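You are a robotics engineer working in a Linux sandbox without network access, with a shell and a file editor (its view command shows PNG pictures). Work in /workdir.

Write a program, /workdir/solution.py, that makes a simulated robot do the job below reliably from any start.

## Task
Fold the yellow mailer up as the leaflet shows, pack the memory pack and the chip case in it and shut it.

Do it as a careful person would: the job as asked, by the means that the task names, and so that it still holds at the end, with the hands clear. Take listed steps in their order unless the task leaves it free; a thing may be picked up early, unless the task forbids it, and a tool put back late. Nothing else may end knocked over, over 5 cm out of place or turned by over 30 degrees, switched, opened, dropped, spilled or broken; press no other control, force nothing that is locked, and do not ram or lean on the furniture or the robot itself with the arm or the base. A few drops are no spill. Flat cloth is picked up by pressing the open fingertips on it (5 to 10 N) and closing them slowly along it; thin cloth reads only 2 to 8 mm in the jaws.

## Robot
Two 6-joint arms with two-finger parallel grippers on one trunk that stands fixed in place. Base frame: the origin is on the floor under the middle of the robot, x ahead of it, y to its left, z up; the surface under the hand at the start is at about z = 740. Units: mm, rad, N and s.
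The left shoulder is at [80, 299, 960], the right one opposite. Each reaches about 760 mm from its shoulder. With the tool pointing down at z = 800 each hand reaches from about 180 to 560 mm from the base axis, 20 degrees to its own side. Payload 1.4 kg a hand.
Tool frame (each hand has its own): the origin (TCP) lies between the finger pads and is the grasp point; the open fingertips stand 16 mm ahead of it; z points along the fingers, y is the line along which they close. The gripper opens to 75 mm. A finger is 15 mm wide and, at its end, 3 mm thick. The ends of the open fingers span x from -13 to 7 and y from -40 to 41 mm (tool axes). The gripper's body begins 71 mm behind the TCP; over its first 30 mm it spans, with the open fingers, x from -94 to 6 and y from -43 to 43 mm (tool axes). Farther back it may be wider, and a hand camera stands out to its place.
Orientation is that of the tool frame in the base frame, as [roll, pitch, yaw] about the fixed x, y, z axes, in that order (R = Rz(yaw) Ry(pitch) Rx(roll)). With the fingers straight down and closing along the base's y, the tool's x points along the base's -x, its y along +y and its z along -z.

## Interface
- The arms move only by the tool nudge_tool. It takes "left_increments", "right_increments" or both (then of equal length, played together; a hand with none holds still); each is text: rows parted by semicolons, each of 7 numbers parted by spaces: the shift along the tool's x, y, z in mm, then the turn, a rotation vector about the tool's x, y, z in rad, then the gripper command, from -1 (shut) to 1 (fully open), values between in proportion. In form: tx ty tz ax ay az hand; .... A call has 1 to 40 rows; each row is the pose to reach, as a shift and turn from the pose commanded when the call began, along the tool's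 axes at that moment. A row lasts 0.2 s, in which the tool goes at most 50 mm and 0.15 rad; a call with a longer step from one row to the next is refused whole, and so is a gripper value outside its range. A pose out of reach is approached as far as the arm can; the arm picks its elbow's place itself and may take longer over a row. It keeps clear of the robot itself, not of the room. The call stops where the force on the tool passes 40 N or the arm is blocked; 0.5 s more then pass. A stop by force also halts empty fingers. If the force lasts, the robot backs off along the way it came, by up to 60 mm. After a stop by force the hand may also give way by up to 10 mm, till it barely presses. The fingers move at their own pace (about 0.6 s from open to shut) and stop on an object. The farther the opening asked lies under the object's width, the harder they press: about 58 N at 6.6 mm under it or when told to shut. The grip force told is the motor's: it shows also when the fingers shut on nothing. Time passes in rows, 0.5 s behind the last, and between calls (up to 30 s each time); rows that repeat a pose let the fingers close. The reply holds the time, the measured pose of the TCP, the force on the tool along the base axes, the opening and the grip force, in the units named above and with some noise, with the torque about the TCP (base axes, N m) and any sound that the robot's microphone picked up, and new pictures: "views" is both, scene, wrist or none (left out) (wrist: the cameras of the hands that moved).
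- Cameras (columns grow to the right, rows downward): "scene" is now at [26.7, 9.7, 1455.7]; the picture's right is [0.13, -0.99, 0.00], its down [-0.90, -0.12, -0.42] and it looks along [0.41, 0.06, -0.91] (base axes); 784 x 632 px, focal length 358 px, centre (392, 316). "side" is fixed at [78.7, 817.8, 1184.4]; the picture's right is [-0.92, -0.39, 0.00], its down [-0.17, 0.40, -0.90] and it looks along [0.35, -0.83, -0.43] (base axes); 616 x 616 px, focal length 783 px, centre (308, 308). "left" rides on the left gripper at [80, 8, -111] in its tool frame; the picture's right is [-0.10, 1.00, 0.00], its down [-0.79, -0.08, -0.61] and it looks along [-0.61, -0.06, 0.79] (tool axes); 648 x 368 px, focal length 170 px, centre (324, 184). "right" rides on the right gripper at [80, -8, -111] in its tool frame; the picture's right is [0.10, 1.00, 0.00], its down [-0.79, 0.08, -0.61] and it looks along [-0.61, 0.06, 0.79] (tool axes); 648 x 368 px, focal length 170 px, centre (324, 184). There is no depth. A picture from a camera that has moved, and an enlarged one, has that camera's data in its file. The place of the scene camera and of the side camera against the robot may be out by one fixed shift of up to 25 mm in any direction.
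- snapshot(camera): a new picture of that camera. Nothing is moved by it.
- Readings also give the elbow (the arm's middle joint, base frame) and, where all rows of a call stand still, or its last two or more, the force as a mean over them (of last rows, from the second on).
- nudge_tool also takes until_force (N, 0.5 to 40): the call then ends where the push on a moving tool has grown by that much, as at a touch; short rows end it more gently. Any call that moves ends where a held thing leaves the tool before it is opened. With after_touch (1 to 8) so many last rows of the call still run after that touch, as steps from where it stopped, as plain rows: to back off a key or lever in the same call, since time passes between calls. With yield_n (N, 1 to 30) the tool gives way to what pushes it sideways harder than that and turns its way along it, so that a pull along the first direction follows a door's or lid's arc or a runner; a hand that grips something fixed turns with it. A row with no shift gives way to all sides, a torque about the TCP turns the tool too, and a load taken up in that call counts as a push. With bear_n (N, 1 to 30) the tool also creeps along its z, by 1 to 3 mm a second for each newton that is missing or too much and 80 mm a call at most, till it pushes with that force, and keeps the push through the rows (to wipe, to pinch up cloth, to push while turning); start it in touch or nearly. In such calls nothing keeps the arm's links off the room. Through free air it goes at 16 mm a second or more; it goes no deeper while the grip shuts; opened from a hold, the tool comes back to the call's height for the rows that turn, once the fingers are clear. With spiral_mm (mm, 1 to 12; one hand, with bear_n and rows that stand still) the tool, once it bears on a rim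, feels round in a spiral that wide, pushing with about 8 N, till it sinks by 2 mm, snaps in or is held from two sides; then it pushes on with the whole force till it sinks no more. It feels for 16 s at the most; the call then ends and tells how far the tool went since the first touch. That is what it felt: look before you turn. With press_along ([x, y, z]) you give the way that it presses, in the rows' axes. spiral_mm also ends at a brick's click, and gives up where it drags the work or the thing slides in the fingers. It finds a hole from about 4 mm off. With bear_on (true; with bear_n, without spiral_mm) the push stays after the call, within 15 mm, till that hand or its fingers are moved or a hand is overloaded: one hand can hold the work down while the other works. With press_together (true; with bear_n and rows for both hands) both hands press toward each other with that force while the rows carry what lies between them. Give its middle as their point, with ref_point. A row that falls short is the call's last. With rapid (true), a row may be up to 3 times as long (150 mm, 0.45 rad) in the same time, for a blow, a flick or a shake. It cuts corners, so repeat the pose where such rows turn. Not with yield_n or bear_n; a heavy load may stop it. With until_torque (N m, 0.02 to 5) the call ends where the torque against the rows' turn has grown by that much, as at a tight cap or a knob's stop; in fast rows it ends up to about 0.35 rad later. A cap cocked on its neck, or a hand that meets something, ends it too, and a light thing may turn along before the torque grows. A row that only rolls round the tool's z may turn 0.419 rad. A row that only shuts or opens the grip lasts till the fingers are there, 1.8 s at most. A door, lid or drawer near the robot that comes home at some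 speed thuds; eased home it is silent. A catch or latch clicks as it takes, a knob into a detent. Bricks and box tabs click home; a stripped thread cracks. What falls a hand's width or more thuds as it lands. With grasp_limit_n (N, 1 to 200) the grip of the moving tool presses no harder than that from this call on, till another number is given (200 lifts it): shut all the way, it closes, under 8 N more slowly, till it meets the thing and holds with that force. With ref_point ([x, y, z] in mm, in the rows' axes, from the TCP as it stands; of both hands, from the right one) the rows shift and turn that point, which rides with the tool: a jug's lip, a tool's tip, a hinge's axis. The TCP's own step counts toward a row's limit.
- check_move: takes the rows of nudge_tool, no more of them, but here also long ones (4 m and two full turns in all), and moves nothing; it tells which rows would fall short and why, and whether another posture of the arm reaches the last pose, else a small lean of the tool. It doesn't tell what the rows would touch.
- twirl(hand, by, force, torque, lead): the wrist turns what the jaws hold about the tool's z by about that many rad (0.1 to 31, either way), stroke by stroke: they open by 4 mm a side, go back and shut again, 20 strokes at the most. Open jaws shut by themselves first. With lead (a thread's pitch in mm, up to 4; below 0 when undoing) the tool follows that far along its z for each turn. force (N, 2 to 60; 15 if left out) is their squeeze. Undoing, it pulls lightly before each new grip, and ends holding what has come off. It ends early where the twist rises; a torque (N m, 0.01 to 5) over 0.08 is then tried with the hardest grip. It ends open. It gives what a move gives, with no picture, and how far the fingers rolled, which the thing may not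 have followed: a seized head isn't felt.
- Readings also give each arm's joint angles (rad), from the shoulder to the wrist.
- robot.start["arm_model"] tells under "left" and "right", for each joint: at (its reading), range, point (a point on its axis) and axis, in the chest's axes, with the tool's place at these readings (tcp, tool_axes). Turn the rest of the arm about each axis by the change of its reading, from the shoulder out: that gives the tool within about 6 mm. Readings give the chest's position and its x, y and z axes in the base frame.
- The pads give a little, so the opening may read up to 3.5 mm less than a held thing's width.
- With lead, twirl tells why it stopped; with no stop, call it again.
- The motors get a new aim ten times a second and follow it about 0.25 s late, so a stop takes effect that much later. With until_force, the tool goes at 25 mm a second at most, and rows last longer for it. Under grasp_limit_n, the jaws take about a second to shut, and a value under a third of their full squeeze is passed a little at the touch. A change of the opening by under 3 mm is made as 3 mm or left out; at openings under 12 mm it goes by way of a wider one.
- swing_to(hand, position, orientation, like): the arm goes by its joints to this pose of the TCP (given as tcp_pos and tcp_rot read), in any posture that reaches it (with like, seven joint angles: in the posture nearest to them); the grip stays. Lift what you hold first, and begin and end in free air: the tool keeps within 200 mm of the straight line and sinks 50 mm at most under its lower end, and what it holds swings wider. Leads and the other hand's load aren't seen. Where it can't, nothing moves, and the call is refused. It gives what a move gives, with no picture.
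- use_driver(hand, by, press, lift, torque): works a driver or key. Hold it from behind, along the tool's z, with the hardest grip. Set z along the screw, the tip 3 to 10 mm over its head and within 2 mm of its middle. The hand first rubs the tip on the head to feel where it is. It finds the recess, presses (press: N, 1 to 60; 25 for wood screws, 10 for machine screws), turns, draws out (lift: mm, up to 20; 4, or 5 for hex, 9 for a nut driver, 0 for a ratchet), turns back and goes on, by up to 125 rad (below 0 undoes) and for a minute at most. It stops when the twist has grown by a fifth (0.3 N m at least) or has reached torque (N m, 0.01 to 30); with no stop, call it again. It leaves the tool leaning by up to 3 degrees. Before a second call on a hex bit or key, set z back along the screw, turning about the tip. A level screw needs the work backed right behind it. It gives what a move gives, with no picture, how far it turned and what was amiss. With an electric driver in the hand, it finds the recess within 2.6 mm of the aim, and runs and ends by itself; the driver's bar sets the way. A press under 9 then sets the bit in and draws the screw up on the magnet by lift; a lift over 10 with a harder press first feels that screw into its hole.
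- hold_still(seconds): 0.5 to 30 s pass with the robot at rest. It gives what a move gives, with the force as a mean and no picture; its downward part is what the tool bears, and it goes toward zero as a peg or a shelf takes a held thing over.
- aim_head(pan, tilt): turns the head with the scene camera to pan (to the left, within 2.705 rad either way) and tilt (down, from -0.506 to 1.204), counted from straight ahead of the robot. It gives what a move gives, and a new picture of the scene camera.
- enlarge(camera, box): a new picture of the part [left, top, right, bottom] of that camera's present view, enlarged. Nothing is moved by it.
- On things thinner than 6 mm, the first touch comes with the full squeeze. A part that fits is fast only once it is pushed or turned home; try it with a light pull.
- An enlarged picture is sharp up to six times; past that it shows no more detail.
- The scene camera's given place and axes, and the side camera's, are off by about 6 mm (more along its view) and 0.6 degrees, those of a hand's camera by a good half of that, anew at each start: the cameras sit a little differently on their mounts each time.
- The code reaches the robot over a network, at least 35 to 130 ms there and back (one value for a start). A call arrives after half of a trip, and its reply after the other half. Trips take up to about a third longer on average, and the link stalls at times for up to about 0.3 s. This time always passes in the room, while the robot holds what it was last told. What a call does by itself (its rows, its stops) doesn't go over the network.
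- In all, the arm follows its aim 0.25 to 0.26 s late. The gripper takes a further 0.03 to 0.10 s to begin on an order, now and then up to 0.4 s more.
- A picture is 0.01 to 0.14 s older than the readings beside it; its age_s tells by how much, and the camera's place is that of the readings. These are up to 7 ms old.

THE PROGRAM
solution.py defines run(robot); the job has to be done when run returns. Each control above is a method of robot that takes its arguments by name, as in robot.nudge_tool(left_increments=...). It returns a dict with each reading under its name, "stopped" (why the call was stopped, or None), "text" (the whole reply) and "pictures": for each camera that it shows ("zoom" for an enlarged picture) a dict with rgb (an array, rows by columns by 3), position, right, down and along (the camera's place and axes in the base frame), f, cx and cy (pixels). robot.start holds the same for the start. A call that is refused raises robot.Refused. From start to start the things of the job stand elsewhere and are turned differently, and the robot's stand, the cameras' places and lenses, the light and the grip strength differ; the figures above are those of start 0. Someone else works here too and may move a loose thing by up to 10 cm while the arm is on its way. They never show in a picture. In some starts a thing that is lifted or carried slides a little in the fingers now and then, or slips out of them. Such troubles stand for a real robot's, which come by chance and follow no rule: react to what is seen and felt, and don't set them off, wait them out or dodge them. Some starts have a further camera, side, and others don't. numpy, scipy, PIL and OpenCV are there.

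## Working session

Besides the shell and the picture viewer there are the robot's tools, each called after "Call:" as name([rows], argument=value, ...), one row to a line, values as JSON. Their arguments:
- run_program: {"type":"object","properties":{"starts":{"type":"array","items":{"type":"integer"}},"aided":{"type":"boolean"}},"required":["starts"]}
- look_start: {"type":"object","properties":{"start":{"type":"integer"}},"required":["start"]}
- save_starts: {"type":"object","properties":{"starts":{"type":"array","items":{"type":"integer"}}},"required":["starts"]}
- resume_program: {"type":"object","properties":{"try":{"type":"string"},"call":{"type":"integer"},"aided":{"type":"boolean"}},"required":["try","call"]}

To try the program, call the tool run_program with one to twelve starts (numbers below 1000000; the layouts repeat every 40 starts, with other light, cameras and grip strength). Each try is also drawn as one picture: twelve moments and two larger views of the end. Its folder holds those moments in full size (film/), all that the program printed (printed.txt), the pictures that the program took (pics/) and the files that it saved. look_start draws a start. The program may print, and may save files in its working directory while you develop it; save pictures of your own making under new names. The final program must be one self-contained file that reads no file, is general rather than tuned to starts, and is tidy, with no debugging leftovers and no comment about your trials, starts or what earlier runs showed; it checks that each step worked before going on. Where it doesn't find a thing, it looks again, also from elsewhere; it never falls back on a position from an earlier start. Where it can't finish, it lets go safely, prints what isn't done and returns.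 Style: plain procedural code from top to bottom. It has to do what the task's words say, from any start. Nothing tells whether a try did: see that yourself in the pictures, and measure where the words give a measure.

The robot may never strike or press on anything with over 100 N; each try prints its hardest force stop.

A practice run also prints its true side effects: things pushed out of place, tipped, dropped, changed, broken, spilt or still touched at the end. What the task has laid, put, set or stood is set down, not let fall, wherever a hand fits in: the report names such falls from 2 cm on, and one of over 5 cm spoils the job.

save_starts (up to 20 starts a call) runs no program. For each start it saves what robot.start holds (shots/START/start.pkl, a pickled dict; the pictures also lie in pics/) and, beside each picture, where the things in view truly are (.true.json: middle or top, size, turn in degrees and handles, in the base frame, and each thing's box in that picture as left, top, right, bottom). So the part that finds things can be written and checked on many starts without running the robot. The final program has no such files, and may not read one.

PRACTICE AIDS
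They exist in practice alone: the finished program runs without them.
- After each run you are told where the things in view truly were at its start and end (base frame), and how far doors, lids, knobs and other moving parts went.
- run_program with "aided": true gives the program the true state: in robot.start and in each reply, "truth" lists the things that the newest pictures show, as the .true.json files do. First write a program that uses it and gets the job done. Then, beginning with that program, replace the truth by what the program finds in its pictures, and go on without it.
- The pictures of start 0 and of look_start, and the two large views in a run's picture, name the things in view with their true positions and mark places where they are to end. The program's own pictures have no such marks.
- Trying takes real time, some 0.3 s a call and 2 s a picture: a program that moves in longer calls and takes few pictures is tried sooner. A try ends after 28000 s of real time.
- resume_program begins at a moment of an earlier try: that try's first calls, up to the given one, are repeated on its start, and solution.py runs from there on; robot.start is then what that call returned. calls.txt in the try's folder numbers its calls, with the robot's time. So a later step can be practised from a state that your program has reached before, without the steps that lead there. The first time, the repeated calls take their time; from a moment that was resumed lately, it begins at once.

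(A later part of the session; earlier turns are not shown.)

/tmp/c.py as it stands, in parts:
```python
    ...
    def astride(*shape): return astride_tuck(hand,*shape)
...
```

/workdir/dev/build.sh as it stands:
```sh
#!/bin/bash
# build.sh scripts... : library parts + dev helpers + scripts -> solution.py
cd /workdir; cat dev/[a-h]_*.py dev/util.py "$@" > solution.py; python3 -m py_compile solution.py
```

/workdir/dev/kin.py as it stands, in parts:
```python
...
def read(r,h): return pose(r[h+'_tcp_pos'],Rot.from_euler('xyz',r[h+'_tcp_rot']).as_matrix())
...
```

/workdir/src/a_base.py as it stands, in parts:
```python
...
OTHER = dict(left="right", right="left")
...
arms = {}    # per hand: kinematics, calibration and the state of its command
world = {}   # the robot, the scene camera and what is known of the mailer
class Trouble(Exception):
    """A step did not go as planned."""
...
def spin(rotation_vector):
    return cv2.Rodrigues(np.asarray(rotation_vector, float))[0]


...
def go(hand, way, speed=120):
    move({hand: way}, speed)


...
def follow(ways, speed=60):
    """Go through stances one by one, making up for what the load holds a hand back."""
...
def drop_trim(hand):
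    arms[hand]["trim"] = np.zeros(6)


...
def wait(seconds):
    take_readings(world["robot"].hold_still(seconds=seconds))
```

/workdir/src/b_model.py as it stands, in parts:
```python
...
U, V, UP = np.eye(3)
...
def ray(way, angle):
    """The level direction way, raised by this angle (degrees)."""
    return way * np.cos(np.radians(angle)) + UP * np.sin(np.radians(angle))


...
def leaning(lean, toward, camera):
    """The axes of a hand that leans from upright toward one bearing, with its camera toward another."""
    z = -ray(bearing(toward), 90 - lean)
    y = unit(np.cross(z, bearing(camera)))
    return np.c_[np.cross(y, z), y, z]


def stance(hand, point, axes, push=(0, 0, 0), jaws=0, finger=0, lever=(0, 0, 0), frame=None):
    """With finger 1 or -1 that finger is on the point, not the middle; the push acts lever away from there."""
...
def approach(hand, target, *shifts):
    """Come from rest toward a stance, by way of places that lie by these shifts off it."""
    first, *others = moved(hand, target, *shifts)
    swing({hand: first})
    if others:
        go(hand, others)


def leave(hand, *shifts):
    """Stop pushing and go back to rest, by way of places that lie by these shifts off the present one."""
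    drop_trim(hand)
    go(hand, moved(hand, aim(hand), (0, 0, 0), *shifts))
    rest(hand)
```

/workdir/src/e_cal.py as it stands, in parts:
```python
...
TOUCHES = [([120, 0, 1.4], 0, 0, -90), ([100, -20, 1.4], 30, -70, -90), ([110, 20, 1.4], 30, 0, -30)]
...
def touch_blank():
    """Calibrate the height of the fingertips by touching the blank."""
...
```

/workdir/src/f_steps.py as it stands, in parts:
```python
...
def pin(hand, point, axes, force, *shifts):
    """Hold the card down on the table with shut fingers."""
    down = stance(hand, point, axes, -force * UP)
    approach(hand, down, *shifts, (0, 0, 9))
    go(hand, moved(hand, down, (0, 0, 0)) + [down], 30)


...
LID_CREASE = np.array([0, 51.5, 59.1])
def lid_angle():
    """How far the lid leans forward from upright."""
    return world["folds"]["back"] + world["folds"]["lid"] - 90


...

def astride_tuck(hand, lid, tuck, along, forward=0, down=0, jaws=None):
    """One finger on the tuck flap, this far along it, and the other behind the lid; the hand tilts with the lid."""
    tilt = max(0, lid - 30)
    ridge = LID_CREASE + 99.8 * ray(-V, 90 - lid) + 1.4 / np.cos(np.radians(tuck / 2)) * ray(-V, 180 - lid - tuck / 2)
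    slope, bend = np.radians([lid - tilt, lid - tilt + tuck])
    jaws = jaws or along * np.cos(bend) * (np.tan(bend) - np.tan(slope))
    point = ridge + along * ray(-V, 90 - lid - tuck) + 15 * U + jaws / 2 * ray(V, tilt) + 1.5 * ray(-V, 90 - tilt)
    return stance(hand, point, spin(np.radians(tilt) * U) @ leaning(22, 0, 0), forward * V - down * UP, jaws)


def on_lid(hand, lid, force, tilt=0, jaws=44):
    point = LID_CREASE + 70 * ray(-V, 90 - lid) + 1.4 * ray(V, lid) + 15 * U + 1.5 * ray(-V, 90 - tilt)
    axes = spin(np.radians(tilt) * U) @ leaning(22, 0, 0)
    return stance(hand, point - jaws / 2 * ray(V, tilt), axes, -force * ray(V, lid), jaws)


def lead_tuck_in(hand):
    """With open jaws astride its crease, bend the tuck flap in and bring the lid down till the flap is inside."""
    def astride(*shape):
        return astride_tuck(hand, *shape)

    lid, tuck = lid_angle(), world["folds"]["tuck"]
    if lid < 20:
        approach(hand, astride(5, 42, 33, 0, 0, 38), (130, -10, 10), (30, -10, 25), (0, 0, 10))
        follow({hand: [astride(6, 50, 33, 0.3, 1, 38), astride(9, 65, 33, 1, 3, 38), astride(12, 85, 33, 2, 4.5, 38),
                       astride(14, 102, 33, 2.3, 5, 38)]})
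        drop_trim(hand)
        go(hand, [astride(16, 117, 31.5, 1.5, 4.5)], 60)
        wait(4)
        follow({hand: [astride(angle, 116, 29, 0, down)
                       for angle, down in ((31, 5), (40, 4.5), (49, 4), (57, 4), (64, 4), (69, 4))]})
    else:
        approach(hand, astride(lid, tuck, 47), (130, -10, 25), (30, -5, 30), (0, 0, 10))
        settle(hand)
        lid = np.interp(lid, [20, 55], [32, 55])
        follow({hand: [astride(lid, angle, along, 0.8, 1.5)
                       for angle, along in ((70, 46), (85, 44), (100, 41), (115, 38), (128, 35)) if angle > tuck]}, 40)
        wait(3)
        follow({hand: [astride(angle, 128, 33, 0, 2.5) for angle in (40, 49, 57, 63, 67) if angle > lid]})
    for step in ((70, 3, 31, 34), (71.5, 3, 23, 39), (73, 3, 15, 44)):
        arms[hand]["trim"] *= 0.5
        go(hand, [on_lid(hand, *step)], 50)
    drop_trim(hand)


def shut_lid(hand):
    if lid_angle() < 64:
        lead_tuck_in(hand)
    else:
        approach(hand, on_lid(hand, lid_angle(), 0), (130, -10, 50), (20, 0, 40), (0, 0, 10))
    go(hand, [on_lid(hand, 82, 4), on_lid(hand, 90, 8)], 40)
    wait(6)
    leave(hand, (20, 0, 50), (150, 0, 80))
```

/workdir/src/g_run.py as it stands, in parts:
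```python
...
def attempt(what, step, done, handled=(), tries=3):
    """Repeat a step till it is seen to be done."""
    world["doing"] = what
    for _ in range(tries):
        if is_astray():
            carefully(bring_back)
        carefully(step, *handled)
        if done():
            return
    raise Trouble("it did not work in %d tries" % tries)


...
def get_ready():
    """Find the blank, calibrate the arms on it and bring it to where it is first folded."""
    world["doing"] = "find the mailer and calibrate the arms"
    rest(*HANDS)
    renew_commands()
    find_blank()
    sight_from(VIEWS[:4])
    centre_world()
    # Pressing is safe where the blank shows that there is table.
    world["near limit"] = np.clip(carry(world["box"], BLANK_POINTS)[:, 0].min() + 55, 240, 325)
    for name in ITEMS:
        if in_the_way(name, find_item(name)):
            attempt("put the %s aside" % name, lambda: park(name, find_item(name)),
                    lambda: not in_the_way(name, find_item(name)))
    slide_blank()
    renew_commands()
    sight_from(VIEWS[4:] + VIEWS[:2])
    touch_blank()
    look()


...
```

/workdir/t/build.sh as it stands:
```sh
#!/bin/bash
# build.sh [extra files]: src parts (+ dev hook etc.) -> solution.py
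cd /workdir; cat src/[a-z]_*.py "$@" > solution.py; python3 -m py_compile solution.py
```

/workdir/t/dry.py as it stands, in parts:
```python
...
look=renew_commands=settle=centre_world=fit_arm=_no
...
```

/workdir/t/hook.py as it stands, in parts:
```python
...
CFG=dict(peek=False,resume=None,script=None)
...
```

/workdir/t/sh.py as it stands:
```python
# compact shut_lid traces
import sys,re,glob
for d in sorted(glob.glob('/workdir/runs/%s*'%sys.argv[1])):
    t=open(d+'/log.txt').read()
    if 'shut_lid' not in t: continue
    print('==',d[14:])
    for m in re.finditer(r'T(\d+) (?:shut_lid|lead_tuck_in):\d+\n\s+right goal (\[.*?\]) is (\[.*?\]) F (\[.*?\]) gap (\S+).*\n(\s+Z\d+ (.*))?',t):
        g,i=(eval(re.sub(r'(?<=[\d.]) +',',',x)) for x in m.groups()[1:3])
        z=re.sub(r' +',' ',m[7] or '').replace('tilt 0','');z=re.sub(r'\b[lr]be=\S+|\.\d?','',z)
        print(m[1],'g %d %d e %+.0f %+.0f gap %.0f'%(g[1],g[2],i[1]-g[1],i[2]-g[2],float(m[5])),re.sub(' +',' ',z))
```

```bash
cd /workdir; python3 - <<'E'
p='src/f_steps.py';s=open(p).read()
i=s.index('        approach(hand, astride(lid, tuck, 47)');j=s.index('    for step in ((70, 3, 31, 34)')
s=s[:i]+'''        pin(OTHER[hand], [10, 60, 0], leaning(42, 20, -60), 10, (150, 35, 90), (15, 15, 30))
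        approach(hand, astride(lid, tuck, 47), (130, -10, 25), (30, -5, 30), (0, 0, 10))
        lid = np.interp(lid, [20, 55], [30, 53])
        steps = [(70, 46, 0.7), (85, 44, 1.7), (100, 41, 2.5), (113, 38, 2.8), (124, 35, 2.5)]
        follow({hand: [astride(lid, angle, along, force, 1.5) for angle, along, force in steps if angle > tuck]}, 40)
        wait(3)
        follow({hand: [astride(angle, 124, 32, 1, 2.5) for angle in (40, 49, 57, 63, 67) if angle > lid]})
'''+s[j:]
s=s.replace('''    leave(hand, (20, 0, 50), (150, 0, 80))
''','''    leave(hand, (20, 0, 50), (150, 0, 80))
    if arms[OTHER[hand]]["push"].any():
        leave(OTHER[hand], (15, 15, 30), (150, 35, 90))
''')
open(p,'w').write(s)
E
t/build.sh t/hook.py /tmp/c.py;python3 t/watch.py "state(front=89,back=89,outer=90,top=90,inner=90,front_ear=89,back_ear=89,wing=90,lid=54,tuck=58);watch(['back','outer','wing','top']);shut_lid('right')"
```

```text
  wall <module>:2 swing/rest l+r -595
lead_tuck_in:574 l clr 522 lim 0.05 base 136 {}
lead_tuck_in:574 l clr 435 lim 0.13 base 224 {'back': 1}
lead_tuck_in:574 l clr 437 lim 0.65 base 219 {'back': 1}
lead_tuck_in:575 r clr 215 lim 0.41 base 120 {}
lead_tuck_in:575 r clr 101 lim 0.63 base 133 {}
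lead_tuck_in:578 r clr 101 lim 0.91 base 130 {}
lead_tuck_in:578 r clr 95 lim 0.92 base 135 {}
lead_tuck_in:578 r clr 90 lim 0.94 base 145 {}
lead_tuck_in:578 r clr 88 lim 0.97 base 156 {}
lead_tuck_in:578 r clr 89 lim 0.98 base 158 {}
lead_tuck_in:580 r clr 92 lim 0.87 base 133 {}
lead_tuck_in:580 r clr 96 lim 0.77 base 114 {}
lead_tuck_in:580 r clr 99 lim 0.71 base 101 {}
lead_tuck_in:583 r clr 100 lim 0.73 base 99 {}
lead_tuck_in:583 r clr 101 lim 0.79 base 104 {}
lead_tuck_in:583 r clr 99 lim 0.90 base 116 {}
shut_lid:592 r clr 86 lim 0.96 base 127 {}
shut_lid:594 r clr 85 lim 0.67 base 149 {}
shut_lid:594 r clr 239 lim 0.34 base 119 {}
shut_lid:596 l clr 439 lim 0.05 base 224 {'back': 1}
shut_lid:596 l clr 513 lim 0.07 base 119 {}
```

Call:
resume_program(try="103_start18", call=419, aided=true)

```text
start 18: the program ran to its end; ended at 1042 s after 71 calls; force stops 0; side effects: none; picture: runs/111_start18/film.png
truly, at the start (base frame, mm): yellow mailer middle [376.0, 72.0, 741.0], turned -61.0 degrees; memory pack middle [333.0, 352.0, 748.0], turned -134.0 degrees; yellow mailer inside top [379.0, 74.0, 743.0], turned -61.0 degrees; chip case middle [390.0, -273.0, 748.0], turned 21.0 degrees; yellow mailer left inner wall middle [285.0, 233.0, 741.0], turned to -0.0 degrees (shut 90.0, open 0.0); yellow mailer left wall top middle [301.0, 206.0, 741.0], turned to -0.0 degrees (shut 90.0, open 0.0); yellow mailer front wall middle [306.0, 32.0, 741.0], turned to 0.0 degrees (shut 90.0, open 0.0); yellow mailer left back ear middle [391.0, 207.0, 741.0], turned to 0.0 degrees (shut 90.0, open 0.0); yellow mailer left outer wall middle [317.0, 177.0, 741.0], turned to -0.0 degrees (shut 90.0, open 0.0); yellow mailer right front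 ear middle [361.0, -63.0, 741.0], turned to -0.0 degrees (shut 90.0, open 0.0); yellow mailer left lid wing middle [466.0, 239.0, 741.0], turned to 0.0 degrees (shut 90.0, open 0.0); yellow mailer left front ear middle [253.0, 129.0, 741.0], turned to -0.0 degrees (shut 90.0, open 0.0); yellow mailer right outer wall middle [435.0, -33.0, 741.0], turned to -0.0 degrees (shut 90.0, open 0.0); yellow mailer right wall top middle [451.0, -62.0, 741.0], turned to -0.0 degrees (shut 90.0, open 0.0); yellow mailer back wall middle [447.0, 112.0, 741.0], turned to -0.0 degrees (shut 90.0, open 0.0); yellow mailer right inner wall middle [467.0, -89.0, 741.0], turned to -0.0 degrees (shut 90.0, open 0.0)
truly, at the end (base frame, mm): yellow mailer middle [374.0, 2.0, 741.0], turned -91.0 degrees; memory pack middle [388.0, -1.0, 751.0], turned 88.0 degrees; yellow mailer inside top [378.0, 2.0, 743.0], turned -91.0 degrees; chip case middle [384.0, 4.0, 767.0], turned -2.0 degrees; yellow mailer right wall top middle [372.0, -86.0, 800.0], turned to 91.5 degrees (shut 90.0, open 0.0); yellow mailer left wall top middle [376.0, 90.0, 800.0], turned to 93.4 degrees (shut 90.0, open 0.0); yellow mailer left front ear middle [346.0, 90.0, 770.0], turned to 89.4 degrees (shut 90.0, open 0.0); yellow mailer right outer wall middle [372.0, -89.0, 771.0], turned to 89.5 degrees (shut 90.0, open 0.0); yellow mailer left outer wall middle [376.0, 93.0, 771.0], turned to 89.5 degrees (shut 90.0, open 0.0); yellow mailer right inner wall middle [373.0, -82.0, 772.0], turned to 87.8 degrees (shut 90.0, open 0.0); yellow mailer right lid wing middle [374.0, -78.0, 777.0], turned to 89.0 degrees (shut 90.0, open 0.0); yellow mailer left inner wall middle [376.0, 86.0, 771.0], turned to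 85.9 degrees (shut 90.0, open 0.0); yellow mailer left lid wing middle [377.0, 82.0, 777.0], turned to 89.0 degrees (shut 90.0, open 0.0); yellow mailer front wall middle [322.0, 3.0, 771.0], turned to 89.3 degrees (shut 90.0, open 0.0); yellow mailer tuck flap middle [325.0, 3.0, 770.0], turned to 88.1 degrees (shut 90.0, open 0.0); yellow mailer lid middle [374.0, 2.0, 798.0], turned to 91.5 degrees (shut 90.0, open 0.0)
truly, parts that move: yellow mailer left inner wall turns from 90 (shut) to 0 (open) degrees: -0 at the start, -0 to 85.9 on the way, 85.9 at the end; yellow mailer left wall top turns from 90 (shut) to 0 (open) degrees: -0 at the start, -0 to 93.8 on the way, 93.4 at the end; yellow mailer front wall turns from 90 (shut) to 0 (open) degrees: 0 at the start, 0 to 91.3 on the way, 89.3 at the end; yellow mailer left back ear turns from 90 (shut) to 0 (open) degrees: 0 at the start, 0 to 0 on the way, 0 at the end; yellow mailer left outer wall turns from 90 (shut) to 0 (open) degrees: -0 at the start, -0 to 89.6 on the way, 89.5 at the end; yellow mailer right front ear turns from 90 (shut) to 0 (open) degrees: -0 at the start, -0 to 89.5 on the way, 89.4 at the end; yellow mailer left lid wing turns from 90 (shut) to 0 (open) degrees: 0 at the start, 0 to 89 on the way, 89 at the end; yellow mailer left front ear turns from 90 (shut) to 0 (open) degrees: -0 at the start, -0 to 89.5 on the way, 89.4 at the end
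calls 490 clock 1042.1 clicks 2
```

```bash
cd /workdir; python3 t/sh.py 111; grep -E "^L" runs/111*/log.txt | sed -E 's/ (l|r)(fe|be|o|t)=[-0-9]+//g'
```

```text
== 111_start18
448 g -66 142 e -0 +1 gap 42 [ 0 -3] 0 tu=62 
450 g -56 127 e -1 -1 gap 42 [ 0 -3] 0 tu=62 
452 g -43 108 e -3 -5 gap 51 [ 0 -3] 0 li=54 tu=72 
454 g -34 100 e +1 -1 gap 51 [ 0 -0] -0 ba=91 li=54 tu=86 
456 g -26 96 e +2 +1 gap 48 [ 0 -0] -0 tilt 2 ba=90 li=54 tu=100 
458 g -19 94 e +4 +3 gap 41 [ 0 -0] -0 tilt 7 ba=90 li=59 tu=106 
460 g -16 95 e +0 +2 gap 31 [-0 -0] -0 tilt 6 ba=90 li=61 tu=118 
463 g -20 92 e -9 -6 gap 29 [ 0 -0] -0 ba=90 li=66 tu=116 
465 g -23 84 e -7 -5 gap 29 [ 0 -0] 0 ba=90 li=70 tu=116 
467 g -24 79 e -6 -4 gap 29 [ 0 -0] 0 tilt 1 ba=90 li=73 tu=116 
469 g -29 76 e -4 -4 gap 33 [ 1 -0] 1 ba=90 li=75 tu=105 
471 g -33 76 e -3 -3 gap 39 [ 1 -0] 1 ba=90 li=74 tu=102 
473 g -36 76 e -3 -4 gap 45 [ 1 -0] 1 ba=90 li=76 tu=101 
475 g -39 71 e -2 -4 gap 45 [ 1 -0] 1 ba=91 li=85 tu=94 
477 g -40 62 e -2 -4 gap 44 [ 1 -0] 1 li=92 tu=88 
480 g -40 142 e +3 +1 gap 45 [ 1 -0] 1 li=92 tu=88 
482 g -125 190 e -0 +1 gap 0 [ 1 -0] 1 li=92 tu=88 
L439 952s [fold the tuck flap] [375.5   0.5] -92.9 moved [-1.5 -7.8] -2.6 fr=88 ba=93 li=51 tu=50 lw=88 li=87 rw=88 ri=87  ERR tu:62
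L488 1018s [shut the lid] [376.5  -0.5] -91.3 moved [0.9 1. ] 1.6 fr=86 ba=93 li=88 tu=87 lw=88 li=87 rw=88 ri=87 
L490 1042s [shut the lid] [376.2  -0.8] -91.4 moved [ 0.3 -0.2] -0.1 fr=86 ba=93 li=88 tu=87 lw=88 li=87 rw=88 ri=87 
```

```bash
cd /workdir; python3 - <<'E'
p='src/f_steps.py';s=open(p).read()
i=s.index('def astride_tuck(')
s=s[:i]+'''def astride_tuck(hand, lid, tuck, along, forward=0, down=0, jaws=None):
    """One finger on the tuck flap, this far along it, and the other behind the lid; the hand tilts with the lid."""
    tilt = max(0, lid - 30)
    ridge = LID_CREASE + 99.8 * ray(-V, 90 - lid) + 1.4 / np.cos(np.radians(tuck / 2)) * ray(-V, 180 - lid - tuck / 2)
    slope, bend = np.radians([lid - tilt, lid - tilt + tuck])
    jaws = jaws or along * np.cos(bend) * (np.tan(bend) - np.tan(slope))
    point = ridge + along * ray(-V, 90 - lid - tuck) + 15 * U + jaws / 2 * ray(V, tilt) + 1.5 * ray(-V, 90 - tilt)
    return stance(hand, point, spin(np.radians(tilt) * U) @ leaning(22, 0, 0), forward * V - down * UP, jaws)


def on_lid(hand, lid, force, tilt=0, jaws=44):
    """The rear finger on top of the lid."""
    point = LID_CREASE + 70 * ray(-V, 90 - lid) + 1.4 * ray(V, lid) + 15 * U + 1.5 * ray(-V, 90 - tilt)
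    axes = spin(np.radians(tilt) * U) @ leaning(22, 0, 0)
    return stance(hand, point - jaws / 2 * ray(V, tilt), axes, -force * ray(V, lid), jaws)


def lower_upright_lid(hand):
    """With open jaws astride its crease, bend the tuck flap in and bring the lid down till the flap is inside."""
    approach(hand, astride_tuck(hand, 5, 42, 33, jaws=38), (130, -10, 10), (30, -10, 25), (0, 0, 10))
    steps = [(6, 50, 0.3, 1), (9, 65, 1, 3), (12, 85, 2, 4.5), (14, 102, 2.3, 5)]
    follow({hand: [astride_tuck(hand, lid, tuck, 33, forward, down, 38) for lid, tuck, forward, down in steps]})
    drop_trim(hand)
    go(hand, [astride_tuck(hand, 16, 117, 32.5, 1.5, 4.5)], 60)
    wait(4)
    steps = [(31, 5), (40, 4.5), (49, 4), (57, 4), (64, 4), (69, 4)]
    follow({hand: [astride_tuck(hand, lid, 116, 29, 0, down) for lid, down in steps]})
    ease_onto_lid(hand)


def lower_half_shut_lid(hand):
    """The same for a lid that has sprung back; this pushes the mailer away, so the other hand stands behind it."""
    lid, tuck = lid_angle(), world["folds"]["tuck"]
    pin(OTHER[hand], [10, 60, 0], leaning(42, 18, -60), 10, (150, -10, 120), (15, 12, 35))
    approach(hand, astride_tuck(hand, lid, tuck, 47), (130, -10, 25), (30, -5, 30), (0, 0, 10))
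    lid = np.interp(lid, [20, 55], [30, 52])
    steps = [(70, 46, 0.7), (85, 44, 1.7), (100, 41, 2.5), (113, 38, 2.8), (124, 35, 2.5)]
    follow({hand: [astride_tuck(hand, lid, *step, 1.5) for step in steps if step[0] > min(tuck, 100)]}, 40)
    wait(3)
    follow({hand: [astride_tuck(hand, angle, 124, 32, 1, 2.5) for angle in (40, 49, 57, 63, 67) if angle > lid]})
    ease_onto_lid(hand)
    leave(OTHER[hand], (15, 12, 35), (150, -10, 120))


def ease_onto_lid(hand):
    """Take the front finger off the tuck flap, which the front wall now holds."""
    for step in ((70, 3, 31, 34), (71.5, 3, 23, 39), (73, 3, 15, 44)):
        arms[hand]["trim"] *= 0.5
        go(hand, [on_lid(hand, *step)], 50)
    drop_trim(hand)


def shut_lid(hand):
    if lid_angle() < 20:
        lower_upright_lid(hand)
    elif lid_angle() < 64:
        lower_half_shut_lid(hand)
    else:
        approach(hand, on_lid(hand, lid_angle(), 0), (130, -10, 50), (20, 0, 40), (0, 0, 10))
    go(hand, [on_lid(hand, 82, 4), on_lid(hand, 90, 8)], 40)
    wait(6)
    leave(hand, (20, 0, 50), (150, 0, 80))
'''
open(p,'w').write(s)
E
for b in "380,0,-90" "350,-28,-86" "415,10,-96" "415,-20,-84" "350,20,-96"; do echo == $b; python3 t/watch.py "world['box']=flat_pose($b);state(front=89,back=89,outer=90,top=90,inner=90,front_ear=89,back_ear=89,wing=90,lid=30,tuck=68);watch(['back','outer','wing','top']);shut_lid('right')" 2>&1 | grep -E " l clr|Troub|lim 0.[01]|clr [0-6]?[0-9] |base [0-3]?[0-9] "; done
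```

```text
== 380,0,-90
lower_half_shut_lid:575 l clr 521 lim 0.25 base 133 {}
lower_half_shut_lid:575 l clr 436 lim 0.31 base 220 {'back': 1, 'left back ear': 13, 'left wing': 10, 'left outer': 11, 'left top': 13}
lower_half_shut_lid:575 l clr 437 lim 0.71 base 214 {'back': 1}
lower_half_shut_lid:576 r clr 64 lim 0.59 base 187 {}
lower_half_shut_lid:579 r clr 66 lim 0.72 base 177 {}
lower_half_shut_lid:579 r clr 66 lim 0.88 base 181 {}
lower_half_shut_lid:579 r clr 62 lim 0.92 base 189 {}
lower_half_shut_lid:579 r clr 61 lim 0.94 base 203 {}
lower_half_shut_lid:579 r clr 61 lim 0.93 base 206 {}
lower_half_shut_lid:583 l clr 98 lim 0.25 base 220 {'back': 1, 'left wing': 13, 'left back ear': 13, 'left outer': 11, 'left top': 13}
lower_half_shut_lid:583 l clr 160 lim 0.26 base 119 {}
== 350,-28,-86
lower_half_shut_lid:575 l clr 504 lim 0.36 base 132 {}
lower_half_shut_lid:575 l clr 407 lim 0.58 base 181 {'back': 1, 'left back ear': 13, 'left wing': 10, 'left outer': 11, 'left top': 13}
lower_half_shut_lid:575 l clr 408 lim 0.82 base 171 {'back': 1}
lower_half_shut_lid:579 r clr 69 lim 0.98 base 179 {}
lower_half_shut_lid:583 l clr 98 lim 0.52 base 181 {'back': 1, 'left wing': 13, 'left back ear': 13, 'left outer': 11, 'left top': 13}
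lower_half_shut_lid:583 l clr 169 lim 0.34 base 119 {}
== 415,10,-96
Trouble: the left hand cannot reach [481. 164. 861.]
== 415,-20,-84
lower_half_shut_lid:575 l clr 521 lim 0.34 base 134 {}
lower_half_shut_lid:575 l clr 438 lim 0.40 base 240 {'back': 1, 'left back ear': 13, 'left wing': 10, 'left outer': 11, 'left top': 13}
lower_half_shut_lid:575 l clr 440 lim 0.71 base 231 {'back': 1}
lower_half_shut_lid:579 r clr 69 lim 0.84 base 226 {}
lower_half_shut_lid:579 r clr 67 lim 0.86 base 240 {}
lower_half_shut_lid:579 r clr 68 lim 0.84 base 243 {}
lower_half_shut_lid:583 l clr 98 lim 0.35 base 240 {'back': 1, 'left wing': 13, 'left back ear': 13, 'left outer': 11, 'left top': 13}
lower_half_shut_lid:583 l clr 162 lim 0.34 base 119 {}
== 350,20,-96
lower_half_shut_lid:575 l clr 521 lim 0.15 base 132 {}
lower_half_shut_lid:575 l clr 428 lim 0.22 base 205 {'back': 1, 'left back ear': 13, 'left wing': 10, 'left outer': 11, 'left top': 13}
lower_half_shut_lid:575 l clr 430 lim 0.68 base 203 {'back': 1}
lower_half_shut_lid:576 r clr 54 lim 0.68 base 148 {}
lower_half_shut_lid:579 r clr 57 lim 0.79 base 146 {}
lower_half_shut_lid:579 r clr 63 lim 0.93 base 150 {}
lower_half_shut_lid:579 r clr 59 lim 0.96 base 158 {}
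lower_half_shut_lid:579 r clr 57 lim 0.99 base 171 {}
lower_half_shut_lid:579 r clr 58 lim 0.98 base 176 {}
lower_half_shut_lid:583 l clr 93 lim 0.15 base 205 {'back': 1, 'left wing': 13, 'left back ear': 13, 'left outer': 11, 'left top': 13}
lower_half_shut_lid:583 l clr 157 lim 0.17 base 119 {}
```

```bash
cd /workdir; python3 - <<'E'
p='src/g_run.py';s=open(p).read()
s=s.replace('''    touch_blank()
    look()
''','''    attempt("feel the height of the card", touch_blank, lambda: len(arms["right"]["touches"]) >= len(TOUCHES))
''')
s=s.replace('''    raise Trouble("it did not work in %d tries" % tries)''','''    raise Trouble("%d tries did not do it" % tries)''')
open(p,'w').write(s)
E
cat > /tmp/c.py <<'E'
CFG.update(trace=['shut_lid','lower_upright_lid','lower_half_shut_lid','ease_onto_lid'],zoom=((0,10,100),130),only=['lid','tuck','back','wing'])
E
sed -i "s/(?:shut_lid|lead_tuck_in)/\\\\w*_lid/" t/sh.py; t/build.sh t/hook.py /tmp/c.py; python3 t/dry.py "OPT.update(wall=-470,lim=.1);layout(12);get_ready();fold_tray();fill_and_shut()" 2>&1 | tail -8
```

```text
  ! get_ready:74 swing/rest l+r clr 211 base 119 j3 1.56 lim 0.08 j4
  parked memory pack [405. 370.]
  drag -> [380.   0.] -43 [(-50, 135), (185, 0)] xmax 603
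  ! roll_wall:337  l clr 41 base 35 j3 2.24 lim 0.82 j3
  ! roll_wall:337  r clr 41 base 35 j3 2.24 lim 0.82 j3
```

Call:
run_program(starts=[74,77,78,79,73,75,66,65,51,40,41,42], aided=true)

```text
start 74: the program ran to its end; ended at 1137 s after 538 calls; force stops 0; side effects: mailer chips was dropped, not set down; chip case was let fall 6 cm into its place; picture: runs/112_start74/film.png
truly, at the start (base frame, mm): yellow mailer middle [385.0, 21.0, 741.0], turned -72.0 degrees; memory pack middle [458.0, 361.0, 748.0], turned -173.0 degrees; yellow mailer inside top [389.0, 22.0, 743.0], turned -72.0 degrees; chip case middle [434.0, -336.0, 748.0], turned 37.0 degrees; yellow mailer right front ear middle [343.0, -108.0, 741.0], turned to -0.0 degrees (shut 90.0, open 0.0); yellow mailer front wall middle [309.0, -4.0, 741.0], turned to 0.0 degrees (shut 90.0, open 0.0); yellow mailer right outer wall middle [422.0, -94.0, 741.0], turned to -0.0 degrees (shut 90.0, open 0.0); yellow mailer right wall top middle [432.0, -126.0, 741.0], turned to -0.0 degrees (shut 90.0, open 0.0); yellow mailer right inner wall middle [442.0, -156.0, 741.0], turned to -0.0 degrees (shut 90.0, open 0.0); yellow mailer right back ear middle [495.0, -60.0, 741.0], turned to 0.0 degrees (shut 90.0, open 0.0); yellow mailer back wall middle [463.0, 45.0, 741.0], turned to -0.0 degrees (shut 90.0, open 0.0); yellow mailer left front ear middle [276.0, 101.0, 741.0], turned to -0.0 degrees (shut 90.0, open 0.0); yellow mailer left outer wall middle [349.0, 135.0, 741.0], turned to -0.0 degrees (shut 90.0, open 0.0); yellow mailer right lid wing middle [569.0, -27.0, 741.0], turned to 0.0 degrees (shut 90.0, open 0.0); yellow mailer left wall top middle [339.0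, 167.0, 741.0], turned to -0.0 degrees (shut 90.0, open 0.0); yellow mailer left back ear middle [428.0, 149.0, 741.0], turned to 0.0 degrees (shut 90.0, open 0.0)
truly, at the end (base frame, mm): yellow mailer middle [381.0, 0.0, 741.0], turned -90.0 degrees; memory pack middle [389.0, -12.0, 751.0], turned 90.0 degrees; yellow mailer inside top [385.0, 0.0, 743.0], turned -90.0 degrees; chip case middle [385.0, -39.0, 767.0], turned -21.0 degrees; yellow mailer left lid wing middle [435.0, 102.0, 851.0], turned to -1.3 degrees (shut 90.0, open 0.0); yellow mailer left wall top middle [381.0, 88.0, 800.0], turned to 93.7 degrees (shut 90.0, open 0.0); yellow mailer left front ear middle [351.0, 88.0, 770.0], turned to 89.4 degrees (shut 90.0, open 0.0); yellow mailer right wall top middle [382.0, -87.0, 801.0], turned to 87.0 degrees (shut 90.0, open 0.0); yellow mailer right front ear middle [352.0, -87.0, 770.0], turned to 89.4 degrees (shut 90.0, open 0.0); yellow mailer right lid wing middle [414.0, -81.0, 851.0], turned to 85.4 degrees (shut 90.0, open 0.0); yellow mailer left outer wall middle [381.0, 91.0, 771.0], turned to 89.5 degrees (shut 90.0, open 0.0); yellow mailer right outer wall middle [382.0, -91.0, 771.0], turned to 89.5 degrees (shut 90.0, open 0.0); yellow mailer left inner wall middle [381.0, 84.0, 771.0], turned to 85.6 degrees (shut 90.0, open 0.0); yellow mailer right inner wall middle [381.0, -84.0, 772.0], turned to 92.3 degrees (shut 90.0, open 0.0); yellow mailer left back ear middle [410.0, 88.0, 770.0], turned to 89.4 degrees (shut 90.0, open 0.0); yellow mailer right back ear middle [411.0, -87.0, 770.0], turned to 89.4 degrees (shut 90.0, open 0.0)
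truly, parts that move: yellow mailer right front ear turns from 90 (shut) to 0 (open) degrees: -0 at the start, -23.5 to 156.9 on the way, 89.4 at the end; yellow mailer front wall turns from 90 (shut) to 0 (open) degrees: 0 at the start, -4.6 to 147 on the way, 89.2 at the end; yellow mailer right outer wall turns from 90 (shut) to 0 (open) degrees: -0 at the start, -0.1 to 90.4 on the way, 89.5 at the end; yellow mailer right wall top turns from 90 (shut) to 0 (open) degrees: -0 at the start, -0.1 to 92.8 on the way, 87 at the end; yellow mailer right inner wall turns from 90 (shut) to 0 (open) degrees: -0 at the start, -0 to 108.3 on the way, 92.3 at the end; yellow mailer right back ear turns from 90 (shut) to 0 (open) degrees: 0 at the start, -35.1 to 158.6 on the way, 89.4 at the end; yellow mailer back wall turns from 90 (shut) to 0 (open) degrees: -0 at the start, -0 to 150.4 on the way, 89.5 at the end; yellow mailer left front ear turns from 90 (shut) to 0 (open) degrees: -0 at the start, -23.5 to 159.4 on the way, 89.4 at the end
While trying to pack the chip case: the arms were stopped (stopped in row 2 (right hand): the arm was blocked (hand on something outside); the commanded pose is now the measured one).
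While trying to pack the chip case: the right hand cannot reach [456. 150. 771.].
While trying to fold the left wing: the wing was missed.
While trying to fold the left wing: the wing was missed.
While trying to fold the left wing: the wing was missed.
Not done: could not fold the left wing, nor what comes after it: 3 tries did not do it.
calls 538 clock 1136.5 clicks 2

start 77: the program ran to its end; ended at 1127 s after 574 calls; force stops 0; side effects: none; picture: runs/112_start77/film.png
truly, at the start (base frame, mm): yellow mailer middle [312.0, -5.0, 741.0], turned -109.0 degrees; memory pack middle [439.0, 298.0, 748.0], turned 53.0 degrees; yellow mailer inside top [316.0, -7.0, 743.0], turned -109.0 degrees; chip case middle [354.0, -337.0, 748.0], turned -24.0 degrees; yellow mailer left front ear middle [273.0, 125.0, 741.0], turned to -0.0 degrees (shut 90.0, open 0.0); yellow mailer front wall middle [236.0, 22.0, 741.0], turned to 0.0 degrees (shut 90.0, open 0.0); yellow mailer left outer wall middle [352.0, 109.0, 741.0], turned to -0.0 degrees (shut 90.0, open 0.0); yellow mailer left wall top middle [363.0, 140.0, 741.0], turned to -0.0 degrees (shut 90.0, open 0.0); yellow mailer left inner wall middle [373.0, 170.0, 741.0], turned to -0.0 degrees (shut 90.0, open 0.0); yellow mailer left back ear middle [423.0, 72.0, 741.0], turned to 0.0 degrees (shut 90.0, open 0.0); yellow mailer right front ear middle [200.0, -82.0, 741.0], turned to -0.0 degrees (shut 90.0, open 0.0); yellow mailer back wall middle [389.0, -32.0, 741.0], turned to -0.0 degrees (shut 90.0, open 0.0); yellow mailer right outer wall middle [272.0, -119.0, 741.0], turned to -0.0 degrees (shut 90.0, open 0.0); yellow mailer right wall top middle [261.0, -150.0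, 741.0], turned to -0.0 degrees (shut 90.0, open 0.0); yellow mailer right back ear middle [351.0, -135.0, 741.0], turned to 0.0 degrees (shut 90.0, open 0.0); yellow mailer left lid wing middle [497.0, 37.0, 741.0], turned to 0.0 degrees (shut 90.0, open 0.0)
truly, at the end (base frame, mm): yellow mailer middle [388.0, -8.0, 741.0], turned -91.0 degrees; memory pack middle [397.0, -13.0, 751.0], turned -91.0 degrees; yellow mailer inside top [392.0, -8.0, 743.0], turned -91.0 degrees; chip case middle [400.0, -10.0, 767.0], turned -1.0 degrees; yellow mailer right wall top middle [386.0, -96.0, 800.0], turned to 94.0 degrees (shut 90.0, open 0.0); yellow mailer right front ear middle [357.0, -95.0, 770.0], turned to 89.4 degrees (shut 90.0, open 0.0); yellow mailer left wall top middle [389.0, 80.0, 800.0], turned to 93.9 degrees (shut 90.0, open 0.0); yellow mailer left front ear middle [360.0, 80.0, 770.0], turned to 89.4 degrees (shut 90.0, open 0.0); yellow mailer right outer wall middle [386.0, -99.0, 771.0], turned to 89.5 degrees (shut 90.0, open 0.0); yellow mailer right inner wall middle [387.0, -92.0, 771.0], turned to 85.3 degrees (shut 90.0, open 0.0); yellow mailer left outer wall middle [389.0, 83.0, 771.0], turned to 89.5 degrees (shut 90.0, open 0.0); yellow mailer right lid wing middle [388.0, -88.0, 777.0], turned to 89.0 degrees (shut 90.0, open 0.0); yellow mailer left inner wall middle [389.0, 76.0, 771.0], turned to 85.4 degrees (shut 90.0, open 0.0); yellow mailer left lid wing middle [390.0, 72.0, 777.0], turned to 89.0 degrees (shut 90.0, open 0.0); yellow mailer right back ear middle [415.0, -96.0, 769.0], turned to 89.5 degrees (shut 90.0, open 0.0); yellow mailer left back ear middle [418.0, 79.0, 769.0], turned to 89.5 degrees (shut 90.0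, open 0.0)
truly, parts that move: yellow mailer left front ear turns from 90 (shut) to 0 (open) degrees: -0 at the start, -22.1 to 160.1 on the way, 89.4 at the end; yellow mailer front wall turns from 90 (shut) to 0 (open) degrees: 0 at the start, -4.5 to 146.5 on the way, 89.1 at the end; yellow mailer left outer wall turns from 90 (shut) to 0 (open) degrees: -0 at the start, -0.1 to 90.5 on the way, 89.5 at the end; yellow mailer left wall top turns from 90 (shut) to 0 (open) degrees: -0 at the start, -0.2 to 94.9 on the way, 93.9 at the end; yellow mailer left inner wall turns from 90 (shut) to 0 (open) degrees: -0 at the start, -0 to 110.8 on the way, 85.4 at the end; yellow mailer left back ear turns from 90 (shut) to 0 (open) degrees: 0 at the start, -34.9 to 158.2 on the way, 89.5 at the end; yellow mailer right front ear turns from 90 (shut) to 0 (open) degrees: -0 at the start, -22.1 to 154.3 on the way, 89.4 at the end; yellow mailer back wall turns from 90 (shut) to 0 (open) degrees: -0 at the start, -0 to 150.3 on the way, 91.3 at the end
The mailer is folded, packed and shut.
calls 574 clock 1127.2 clicks 2

start 78: the program ran to its end; ended at 1060 s after 538 calls; force stops 0; side effects: none; picture: runs/112_start78/film.png
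truly, at the start (base frame, mm): yellow mailer middle [509.0, 21.0, 741.0], turned -127.0 degrees; memory pack middle [450.0, 403.0, 748.0], turned 27.0 degrees; yellow mailer inside top [513.0, 19.0, 743.0], turned -127.0 degrees; chip case middle [537.0, -248.0, 748.0], turned -22.0 degrees; yellow mailer front wall middle [445.0, 69.0, 741.0], turned to 0.0 degrees (shut 90.0, open 0.0); yellow mailer left front ear middle [511.0, 157.0, 741.0], turned to -0.0 degrees (shut 90.0, open 0.0); yellow mailer right front ear middle [380.0, -20.0, 741.0], turned to -0.0 degrees (shut 90.0, open 0.0); yellow mailer left outer wall middle [581.0, 118.0, 741.0], turned to -0.0 degrees (shut 90.0, open 0.0); yellow mailer left wall top middle [601.0, 144.0, 741.0], turned to -0.0 degrees (shut 90.0, open 0.0); yellow mailer left inner wall middle [620.0, 170.0, 741.0], turned to -0.0 degrees (shut 90.0, open 0.0); yellow mailer right outer wall middle [438.0, -76.0, 741.0], turned to -0.0 degrees (shut 90.0, open 0.0); yellow mailer right wall top middle [418.0, -102.0, 741.0], turned to -0.0 degrees (shut 90.0, open 0.0); yellow mailer left back ear middle [639.0, 62.0, 741.0], turned to 0.0 degrees (shut 90.0, open 0.0); yellow mailer back wall middle [575.0, -27.0, 741.0], turned to -0.0 degrees (shut 90.0, open 0.0); yellow mailer right inner wall middle [399.0, -128.0, 741.0], turned to -0.0 degrees (shut 90.0, open 0.0); yellow mailer right back ear middle [508.0, -115.0, 741.0], turned to 0.0 degrees (shut 90.0, open 0.0)
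truly, at the end (base frame, mm): yellow mailer middle [389.0, 8.0, 741.0], turned -90.0 degrees; memory pack middle [399.0, 11.0, 751.0], turned -89.0 degrees; yellow mailer inside top [393.0, 8.0, 743.0], turned -90.0 degrees; chip case middle [399.0, 9.0, 767.0], turned 0.0 degrees; yellow mailer right wall top middle [388.0, -79.0, 800.0], turned to 94.0 degrees (shut 90.0, open 0.0); yellow mailer left wall top middle [389.0, 96.0, 800.0], turned to 91.1 degrees (shut 90.0, open 0.0); yellow mailer right front ear middle [359.0, -79.0, 770.0], turned to 89.4 degrees (shut 90.0, open 0.0); yellow mailer left front ear middle [359.0, 96.0, 770.0], turned to 89.4 degrees (shut 90.0, open 0.0); yellow mailer right outer wall middle [388.0, -83.0, 771.0], turned to 89.5 degrees (shut 90.0, open 0.0); yellow mailer left outer wall middle [389.0, 100.0, 771.0], turned to 89.5 degrees (shut 90.0, open 0.0); yellow mailer right inner wall middle [388.0, -75.0, 771.0], turned to 85.3 degrees (shut 90.0, open 0.0); yellow mailer left inner wall middle [389.0, 92.0, 772.0], turned to 88.2 degrees (shut 90.0, open 0.0); yellow mailer right lid wing middle [389.0, -71.0, 777.0], turned to 90.7 degrees (shut 90.0, open 0.0); yellow mailer left lid wing middle [390.0, 88.0, 777.0], turned to 89.0 degrees (shut 90.0, open 0.0); yellow mailer right back ear middle [417.0, -79.0, 769.0], turned to 89.5 degrees (shut 90.0, open 0.0); yellow mailer left back ear middle [417.0, 96.0, 769.0], turned to 89.5 degrees (shut 90.0, open 0.0)
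truly, parts that move: yellow mailer front wall turns from 90 (shut) to 0 (open) degrees: 0 at the start, -4.4 to 147 on the way, 89.2 at the end; yellow mailer left front ear turns from 90 (shut) to 0 (open) degrees: -0 at the start, -23.5 to 158.1 on the way, 89.4 at the end; yellow mailer right front ear turns from 90 (shut) to 0 (open) degrees: -0 at the start, -23.5 to 153.3 on the way, 89.4 at the end; yellow mailer left outer wall turns from 90 (shut) to 0 (open) degrees: -0 at the start, -0.1 to 90.5 on the way, 89.5 at the end; yellow mailer left wall top turns from 90 (shut) to 0 (open) degrees: -0 at the start, -0 to 92 on the way, 91.1 at the end; yellow mailer left inner wall turns from 90 (shut) to 0 (open) degrees: -0 at the start, -0 to 109.3 on the way, 88.2 at the end; yellow mailer right outer wall turns from 90 (shut) to 0 (open) degrees: -0 at the start, -0.1 to 90.4 on the way, 89.5 at the end; yellow mailer right wall top turns from 90 (shut) to 0 (open) degrees: -0 at the start, -0.4 to 94.8 on the way, 94 at the end
The mailer is folded, packed and shut.
calls 538 clock 1059.7 clicks 2

start 79: the program ran to its end; ended at 1046 s after 527 calls; force stops 0; side effects: none; picture: runs/112_start79/film.png
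truly, at the start (base frame, mm): yellow mailer middle [494.0, 147.0, 741.0], turned -81.0 degrees; memory pack middle [452.0, 458.0, 748.0], turned 111.0 degrees; yellow mailer inside top [498.0, 148.0, 743.0], turned -81.0 degrees; chip case middle [470.0, -182.0, 748.0], turned 14.0 degrees; yellow mailer left inner wall middle [466.0, 331.0, 741.0], turned to -0.0 degrees (shut 90.0, open 0.0); yellow mailer left front ear middle [399.0, 244.0, 741.0], turned to -0.0 degrees (shut 90.0, open 0.0); yellow mailer left wall top middle [471.0, 299.0, 741.0], turned to -0.0 degrees (shut 90.0, open 0.0); yellow mailer left outer wall middle [476.0, 267.0, 741.0], turned to -0.0 degrees (shut 90.0, open 0.0)
truly, at the end (base frame, mm): yellow mailer middle [382.0, 7.0, 741.0], turned -92.0 degrees; memory pack middle [396.0, 6.0, 751.0], turned -93.0 degrees; yellow mailer inside top [386.0, 6.0, 743.0], turned -92.0 degrees; chip case middle [393.0, 5.0, 767.0], turned -2.0 degrees; yellow mailer left wall top middle [385.0, 94.0, 800.0], turned to 93.3 degrees (shut 90.0, open 0.0); yellow mailer right wall top middle [378.0, -81.0, 800.0], turned to 93.3 degrees (shut 90.0, open 0.0); yellow mailer left front ear middle [356.0, 95.0, 770.0], turned to 89.4 degrees (shut 90.0, open 0.0); yellow mailer right front ear middle [349.0, -80.0, 770.0], turned to 89.4 degrees (shut 90.0, open 0.0); yellow mailer left outer wall middle [385.0, 97.0, 771.0], turned to 89.5 degrees (shut 90.0, open 0.0); yellow mailer right outer wall middle [378.0, -84.0, 771.0], turned to 89.5 degrees (shut 90.0, open 0.0); yellow mailer left inner wall middle [385.0, 90.0, 771.0], turned to 86.0 degrees (shut 90.0, open 0.0); yellow mailer left lid wing middle [386.0, 86.0, 777.0],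 turned to 89.0 degrees (shut 90.0, open 0.0); yellow mailer right inner wall middle [378.0, -77.0, 771.0], turned to 86.0 degrees (shut 90.0, open 0.0); yellow mailer right lid wing middle [380.0, -73.0, 777.0], turned to 89.0 degrees (shut 90.0, open 0.0); yellow mailer right back ear middle [407.0, -82.0, 769.0], turned to 89.5 degrees (shut 90.0, open 0.0); yellow mailer left back ear middle [414.0, 93.0, 769.0], turned to 89.5 degrees (shut 90.0, open 0.0)
truly, parts that move: yellow mailer left inner wall turns from 90 (shut) to 0 (open) degrees: -0 at the start, -0 to 110.4 on the way, 86 at the end; yellow mailer left front ear turns from 90 (shut) to 0 (open) degrees: -0 at the start, -22.3 to 159.7 on the way, 89.4 at the end; yellow mailer left wall top turns from 90 (shut) to 0 (open) degrees: -0 at the start, -0 to 94.2 on the way, 93.3 at the end; yellow mailer left outer wall turns from 90 (shut) to 0 (open) degrees: -0 at the start, -0.2 to 90.5 on the way, 89.5 at the end; yellow mailer front wall turns from 90 (shut) to 0 (open) degrees: 0 at the start, -4.9 to 146.6 on the way, 89.2 at the end; yellow mailer left back ear turns from 90 (shut) to 0 (open) degrees: 0 at the start, -35.3 to 160.5 on the way, 89.5 at the end; yellow mailer right front ear turns from 90 (shut) to 0 (open) degrees: -0 at the start, -22.3 to 155.3 on the way, 89.4 at the end; yellow mailer right wall top turns from 90 (shut) to 0 (open) degrees: -0 at the start, -0.1 to 94 on the way, 93.3 at the end
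The mailer is folded, packed and shut.
calls 527 clock 1045.9 clicks 2

start 73: the program ran to its end; ended at 1066 s after 536 calls; force stops 0; side effects: none; picture: runs/112_start73/film.png
truly, at the start (base frame, mm): yellow mailer middle [363.0, -30.0, 741.0], turned -109.0 degrees; memory pack middle [406.0, 349.0, 748.0], turned -95.0 degrees; yellow mailer inside top [367.0, -32.0, 743.0], turned -109.0 degrees; chip case middle [316.0, -295.0, 748.0], turned 4.0 degrees; yellow mailer right wall top middle [314.0, -176.0, 741.0], turned to -0.0 degrees (shut 90.0, open 0.0); yellow mailer right inner wall middle [304.0, -206.0, 741.0], turned to -0.0 degrees (shut 90.0, open 0.0); yellow mailer right outer wall middle [325.0, -144.0, 741.0], turned to -0.0 degrees (shut 90.0, open 0.0); yellow mailer right back ear middle [403.0, -160.0, 741.0], turned to 0.0 degrees (shut 90.0, open 0.0); yellow mailer left inner wall middle [423.0, 145.0, 741.0], turned to -0.0 degrees (shut 90.0, open 0.0); yellow mailer left wall top middle [413.0, 115.0, 741.0], turned to -0.0 degrees (shut 90.0, open 0.0); yellow mailer left front ear middle [323.0, 99.0, 741.0], turned to -0.0 degrees (shut 90.0, open 0.0); yellow mailer left outer wall middle [402.0, 84.0, 741.0], turned to -0.0 degrees (shut 90.0, open 0.0); yellow mailer right front ear middle [253.0, -109.0, 741.0], turned to -0.0 degrees (shut 90.0, open 0.0); yellow mailer right lid wing middle [483.0, -178.0, 741.0], turned to 0.0 degrees (shut 90.0, open 0.0); yellow mailer left back ear middle [474.0, 48.0, 741.0], turned to 0.0 degrees (shut 90.0, open 0.0); yellow mailer back wall middle [440.0, -56.0, 741.0], turned to -0.0 degrees (shut 90.0, open 0.0)
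truly, at the end (base frame, mm): yellow mailer middle [385.0, -4.0, 741.0], turned -92.0 degrees; memory pack middle [395.0, -6.0, 751.0], turned 88.0 degrees; yellow mailer inside top [389.0, -4.0, 743.0], turned -92.0 degrees; chip case middle [389.0, -7.0, 767.0], turned -1.0 degrees; yellow mailer left wall top middle [388.0, 84.0, 800.0], turned to 93.4 degrees (shut 90.0, open 0.0); yellow mailer right wall top middle [382.0, -92.0, 800.0], turned to 92.8 degrees (shut 90.0, open 0.0); yellow mailer left front ear middle [358.0, 84.0, 770.0], turned to 89.4 degrees (shut 90.0, open 0.0); yellow mailer right front ear middle [353.0, -91.0, 770.0], turned to 89.4 degrees (shut 90.0, open 0.0); yellow mailer left outer wall middle [388.0, 87.0, 771.0], turned to 89.5 degrees (shut 90.0, open 0.0); yellow mailer right outer wall middle [382.0, -95.0, 771.0], turned to 89.5 degrees (shut 90.0, open 0.0); yellow mailer left inner wall middle [388.0, 80.0, 771.0], turned to 85.9 degrees (shut 90.0, open 0.0); yellow mailer left lid wing middle [389.0, 76.0, 777.0], turned to 89.0 degrees (shut 90.0, open 0.0); yellow mailer right inner wall middle [382.0, -88.0, 771.0], turned to 86.4 degrees (shut 90.0, open 0.0); yellow mailer right lid wing middle [383.0, -84.0, 777.0], turned to 89.0 degrees (shut 90.0, open 0.0); yellow mailer left back ear middle [416.0, 83.0, 769.0], turned to 89.5 degrees (shut 90.0, open 0.0); yellow mailer right back ear middle [410.0, -93.0, 769.0], turned to 89.5 degrees (shut 90.0, open 0.0)
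truly, parts that move: yellow mailer right wall top turns from 90 (shut) to 0 (open) degrees: -0 at the start, -0.1 to 93.7 on the way, 92.8 at the end; yellow mailer right inner wall turns from 90 (shut) to 0 (open) degrees: -0 at the start, -0 to 108.4 on the way, 86.4 at the end; yellow mailer right outer wall turns from 90 (shut) to 0 (open) degrees: -0 at the start, -0.1 to 90.4 on the way, 89.5 at the end; yellow mailer right back ear turns from 90 (shut) to 0 (open) degrees: 0 at the start, -33.7 to 158.8 on the way, 89.5 at the end; yellow mailer left inner wall turns from 90 (shut) to 0 (open) degrees: -0 at the start, -0.1 to 110.6 on the way, 85.9 at the end; yellow mailer left wall top turns from 90 (shut) to 0 (open) degrees: -0 at the start, -0 to 94.3 on the way, 93.4 at the end; yellow mailer left front ear turns from 90 (shut) to 0 (open) degrees: -0 at the start, -23.5 to 158.3 on the way, 89.4 at the end; yellow mailer left outer wall turns from 90 (shut) to 0 (open) degrees: -0 at the start, -0.1 to 90.5 on the way, 89.5 at the end
The mailer is folded, packed and shut.
calls 536 clock 1066.3 clicks 2

start 75: the program ran to its end; ended at 1074 s after 554 calls; force stops 1, the hardest at 40 N; side effects: none; picture: runs/112_start75/film.png
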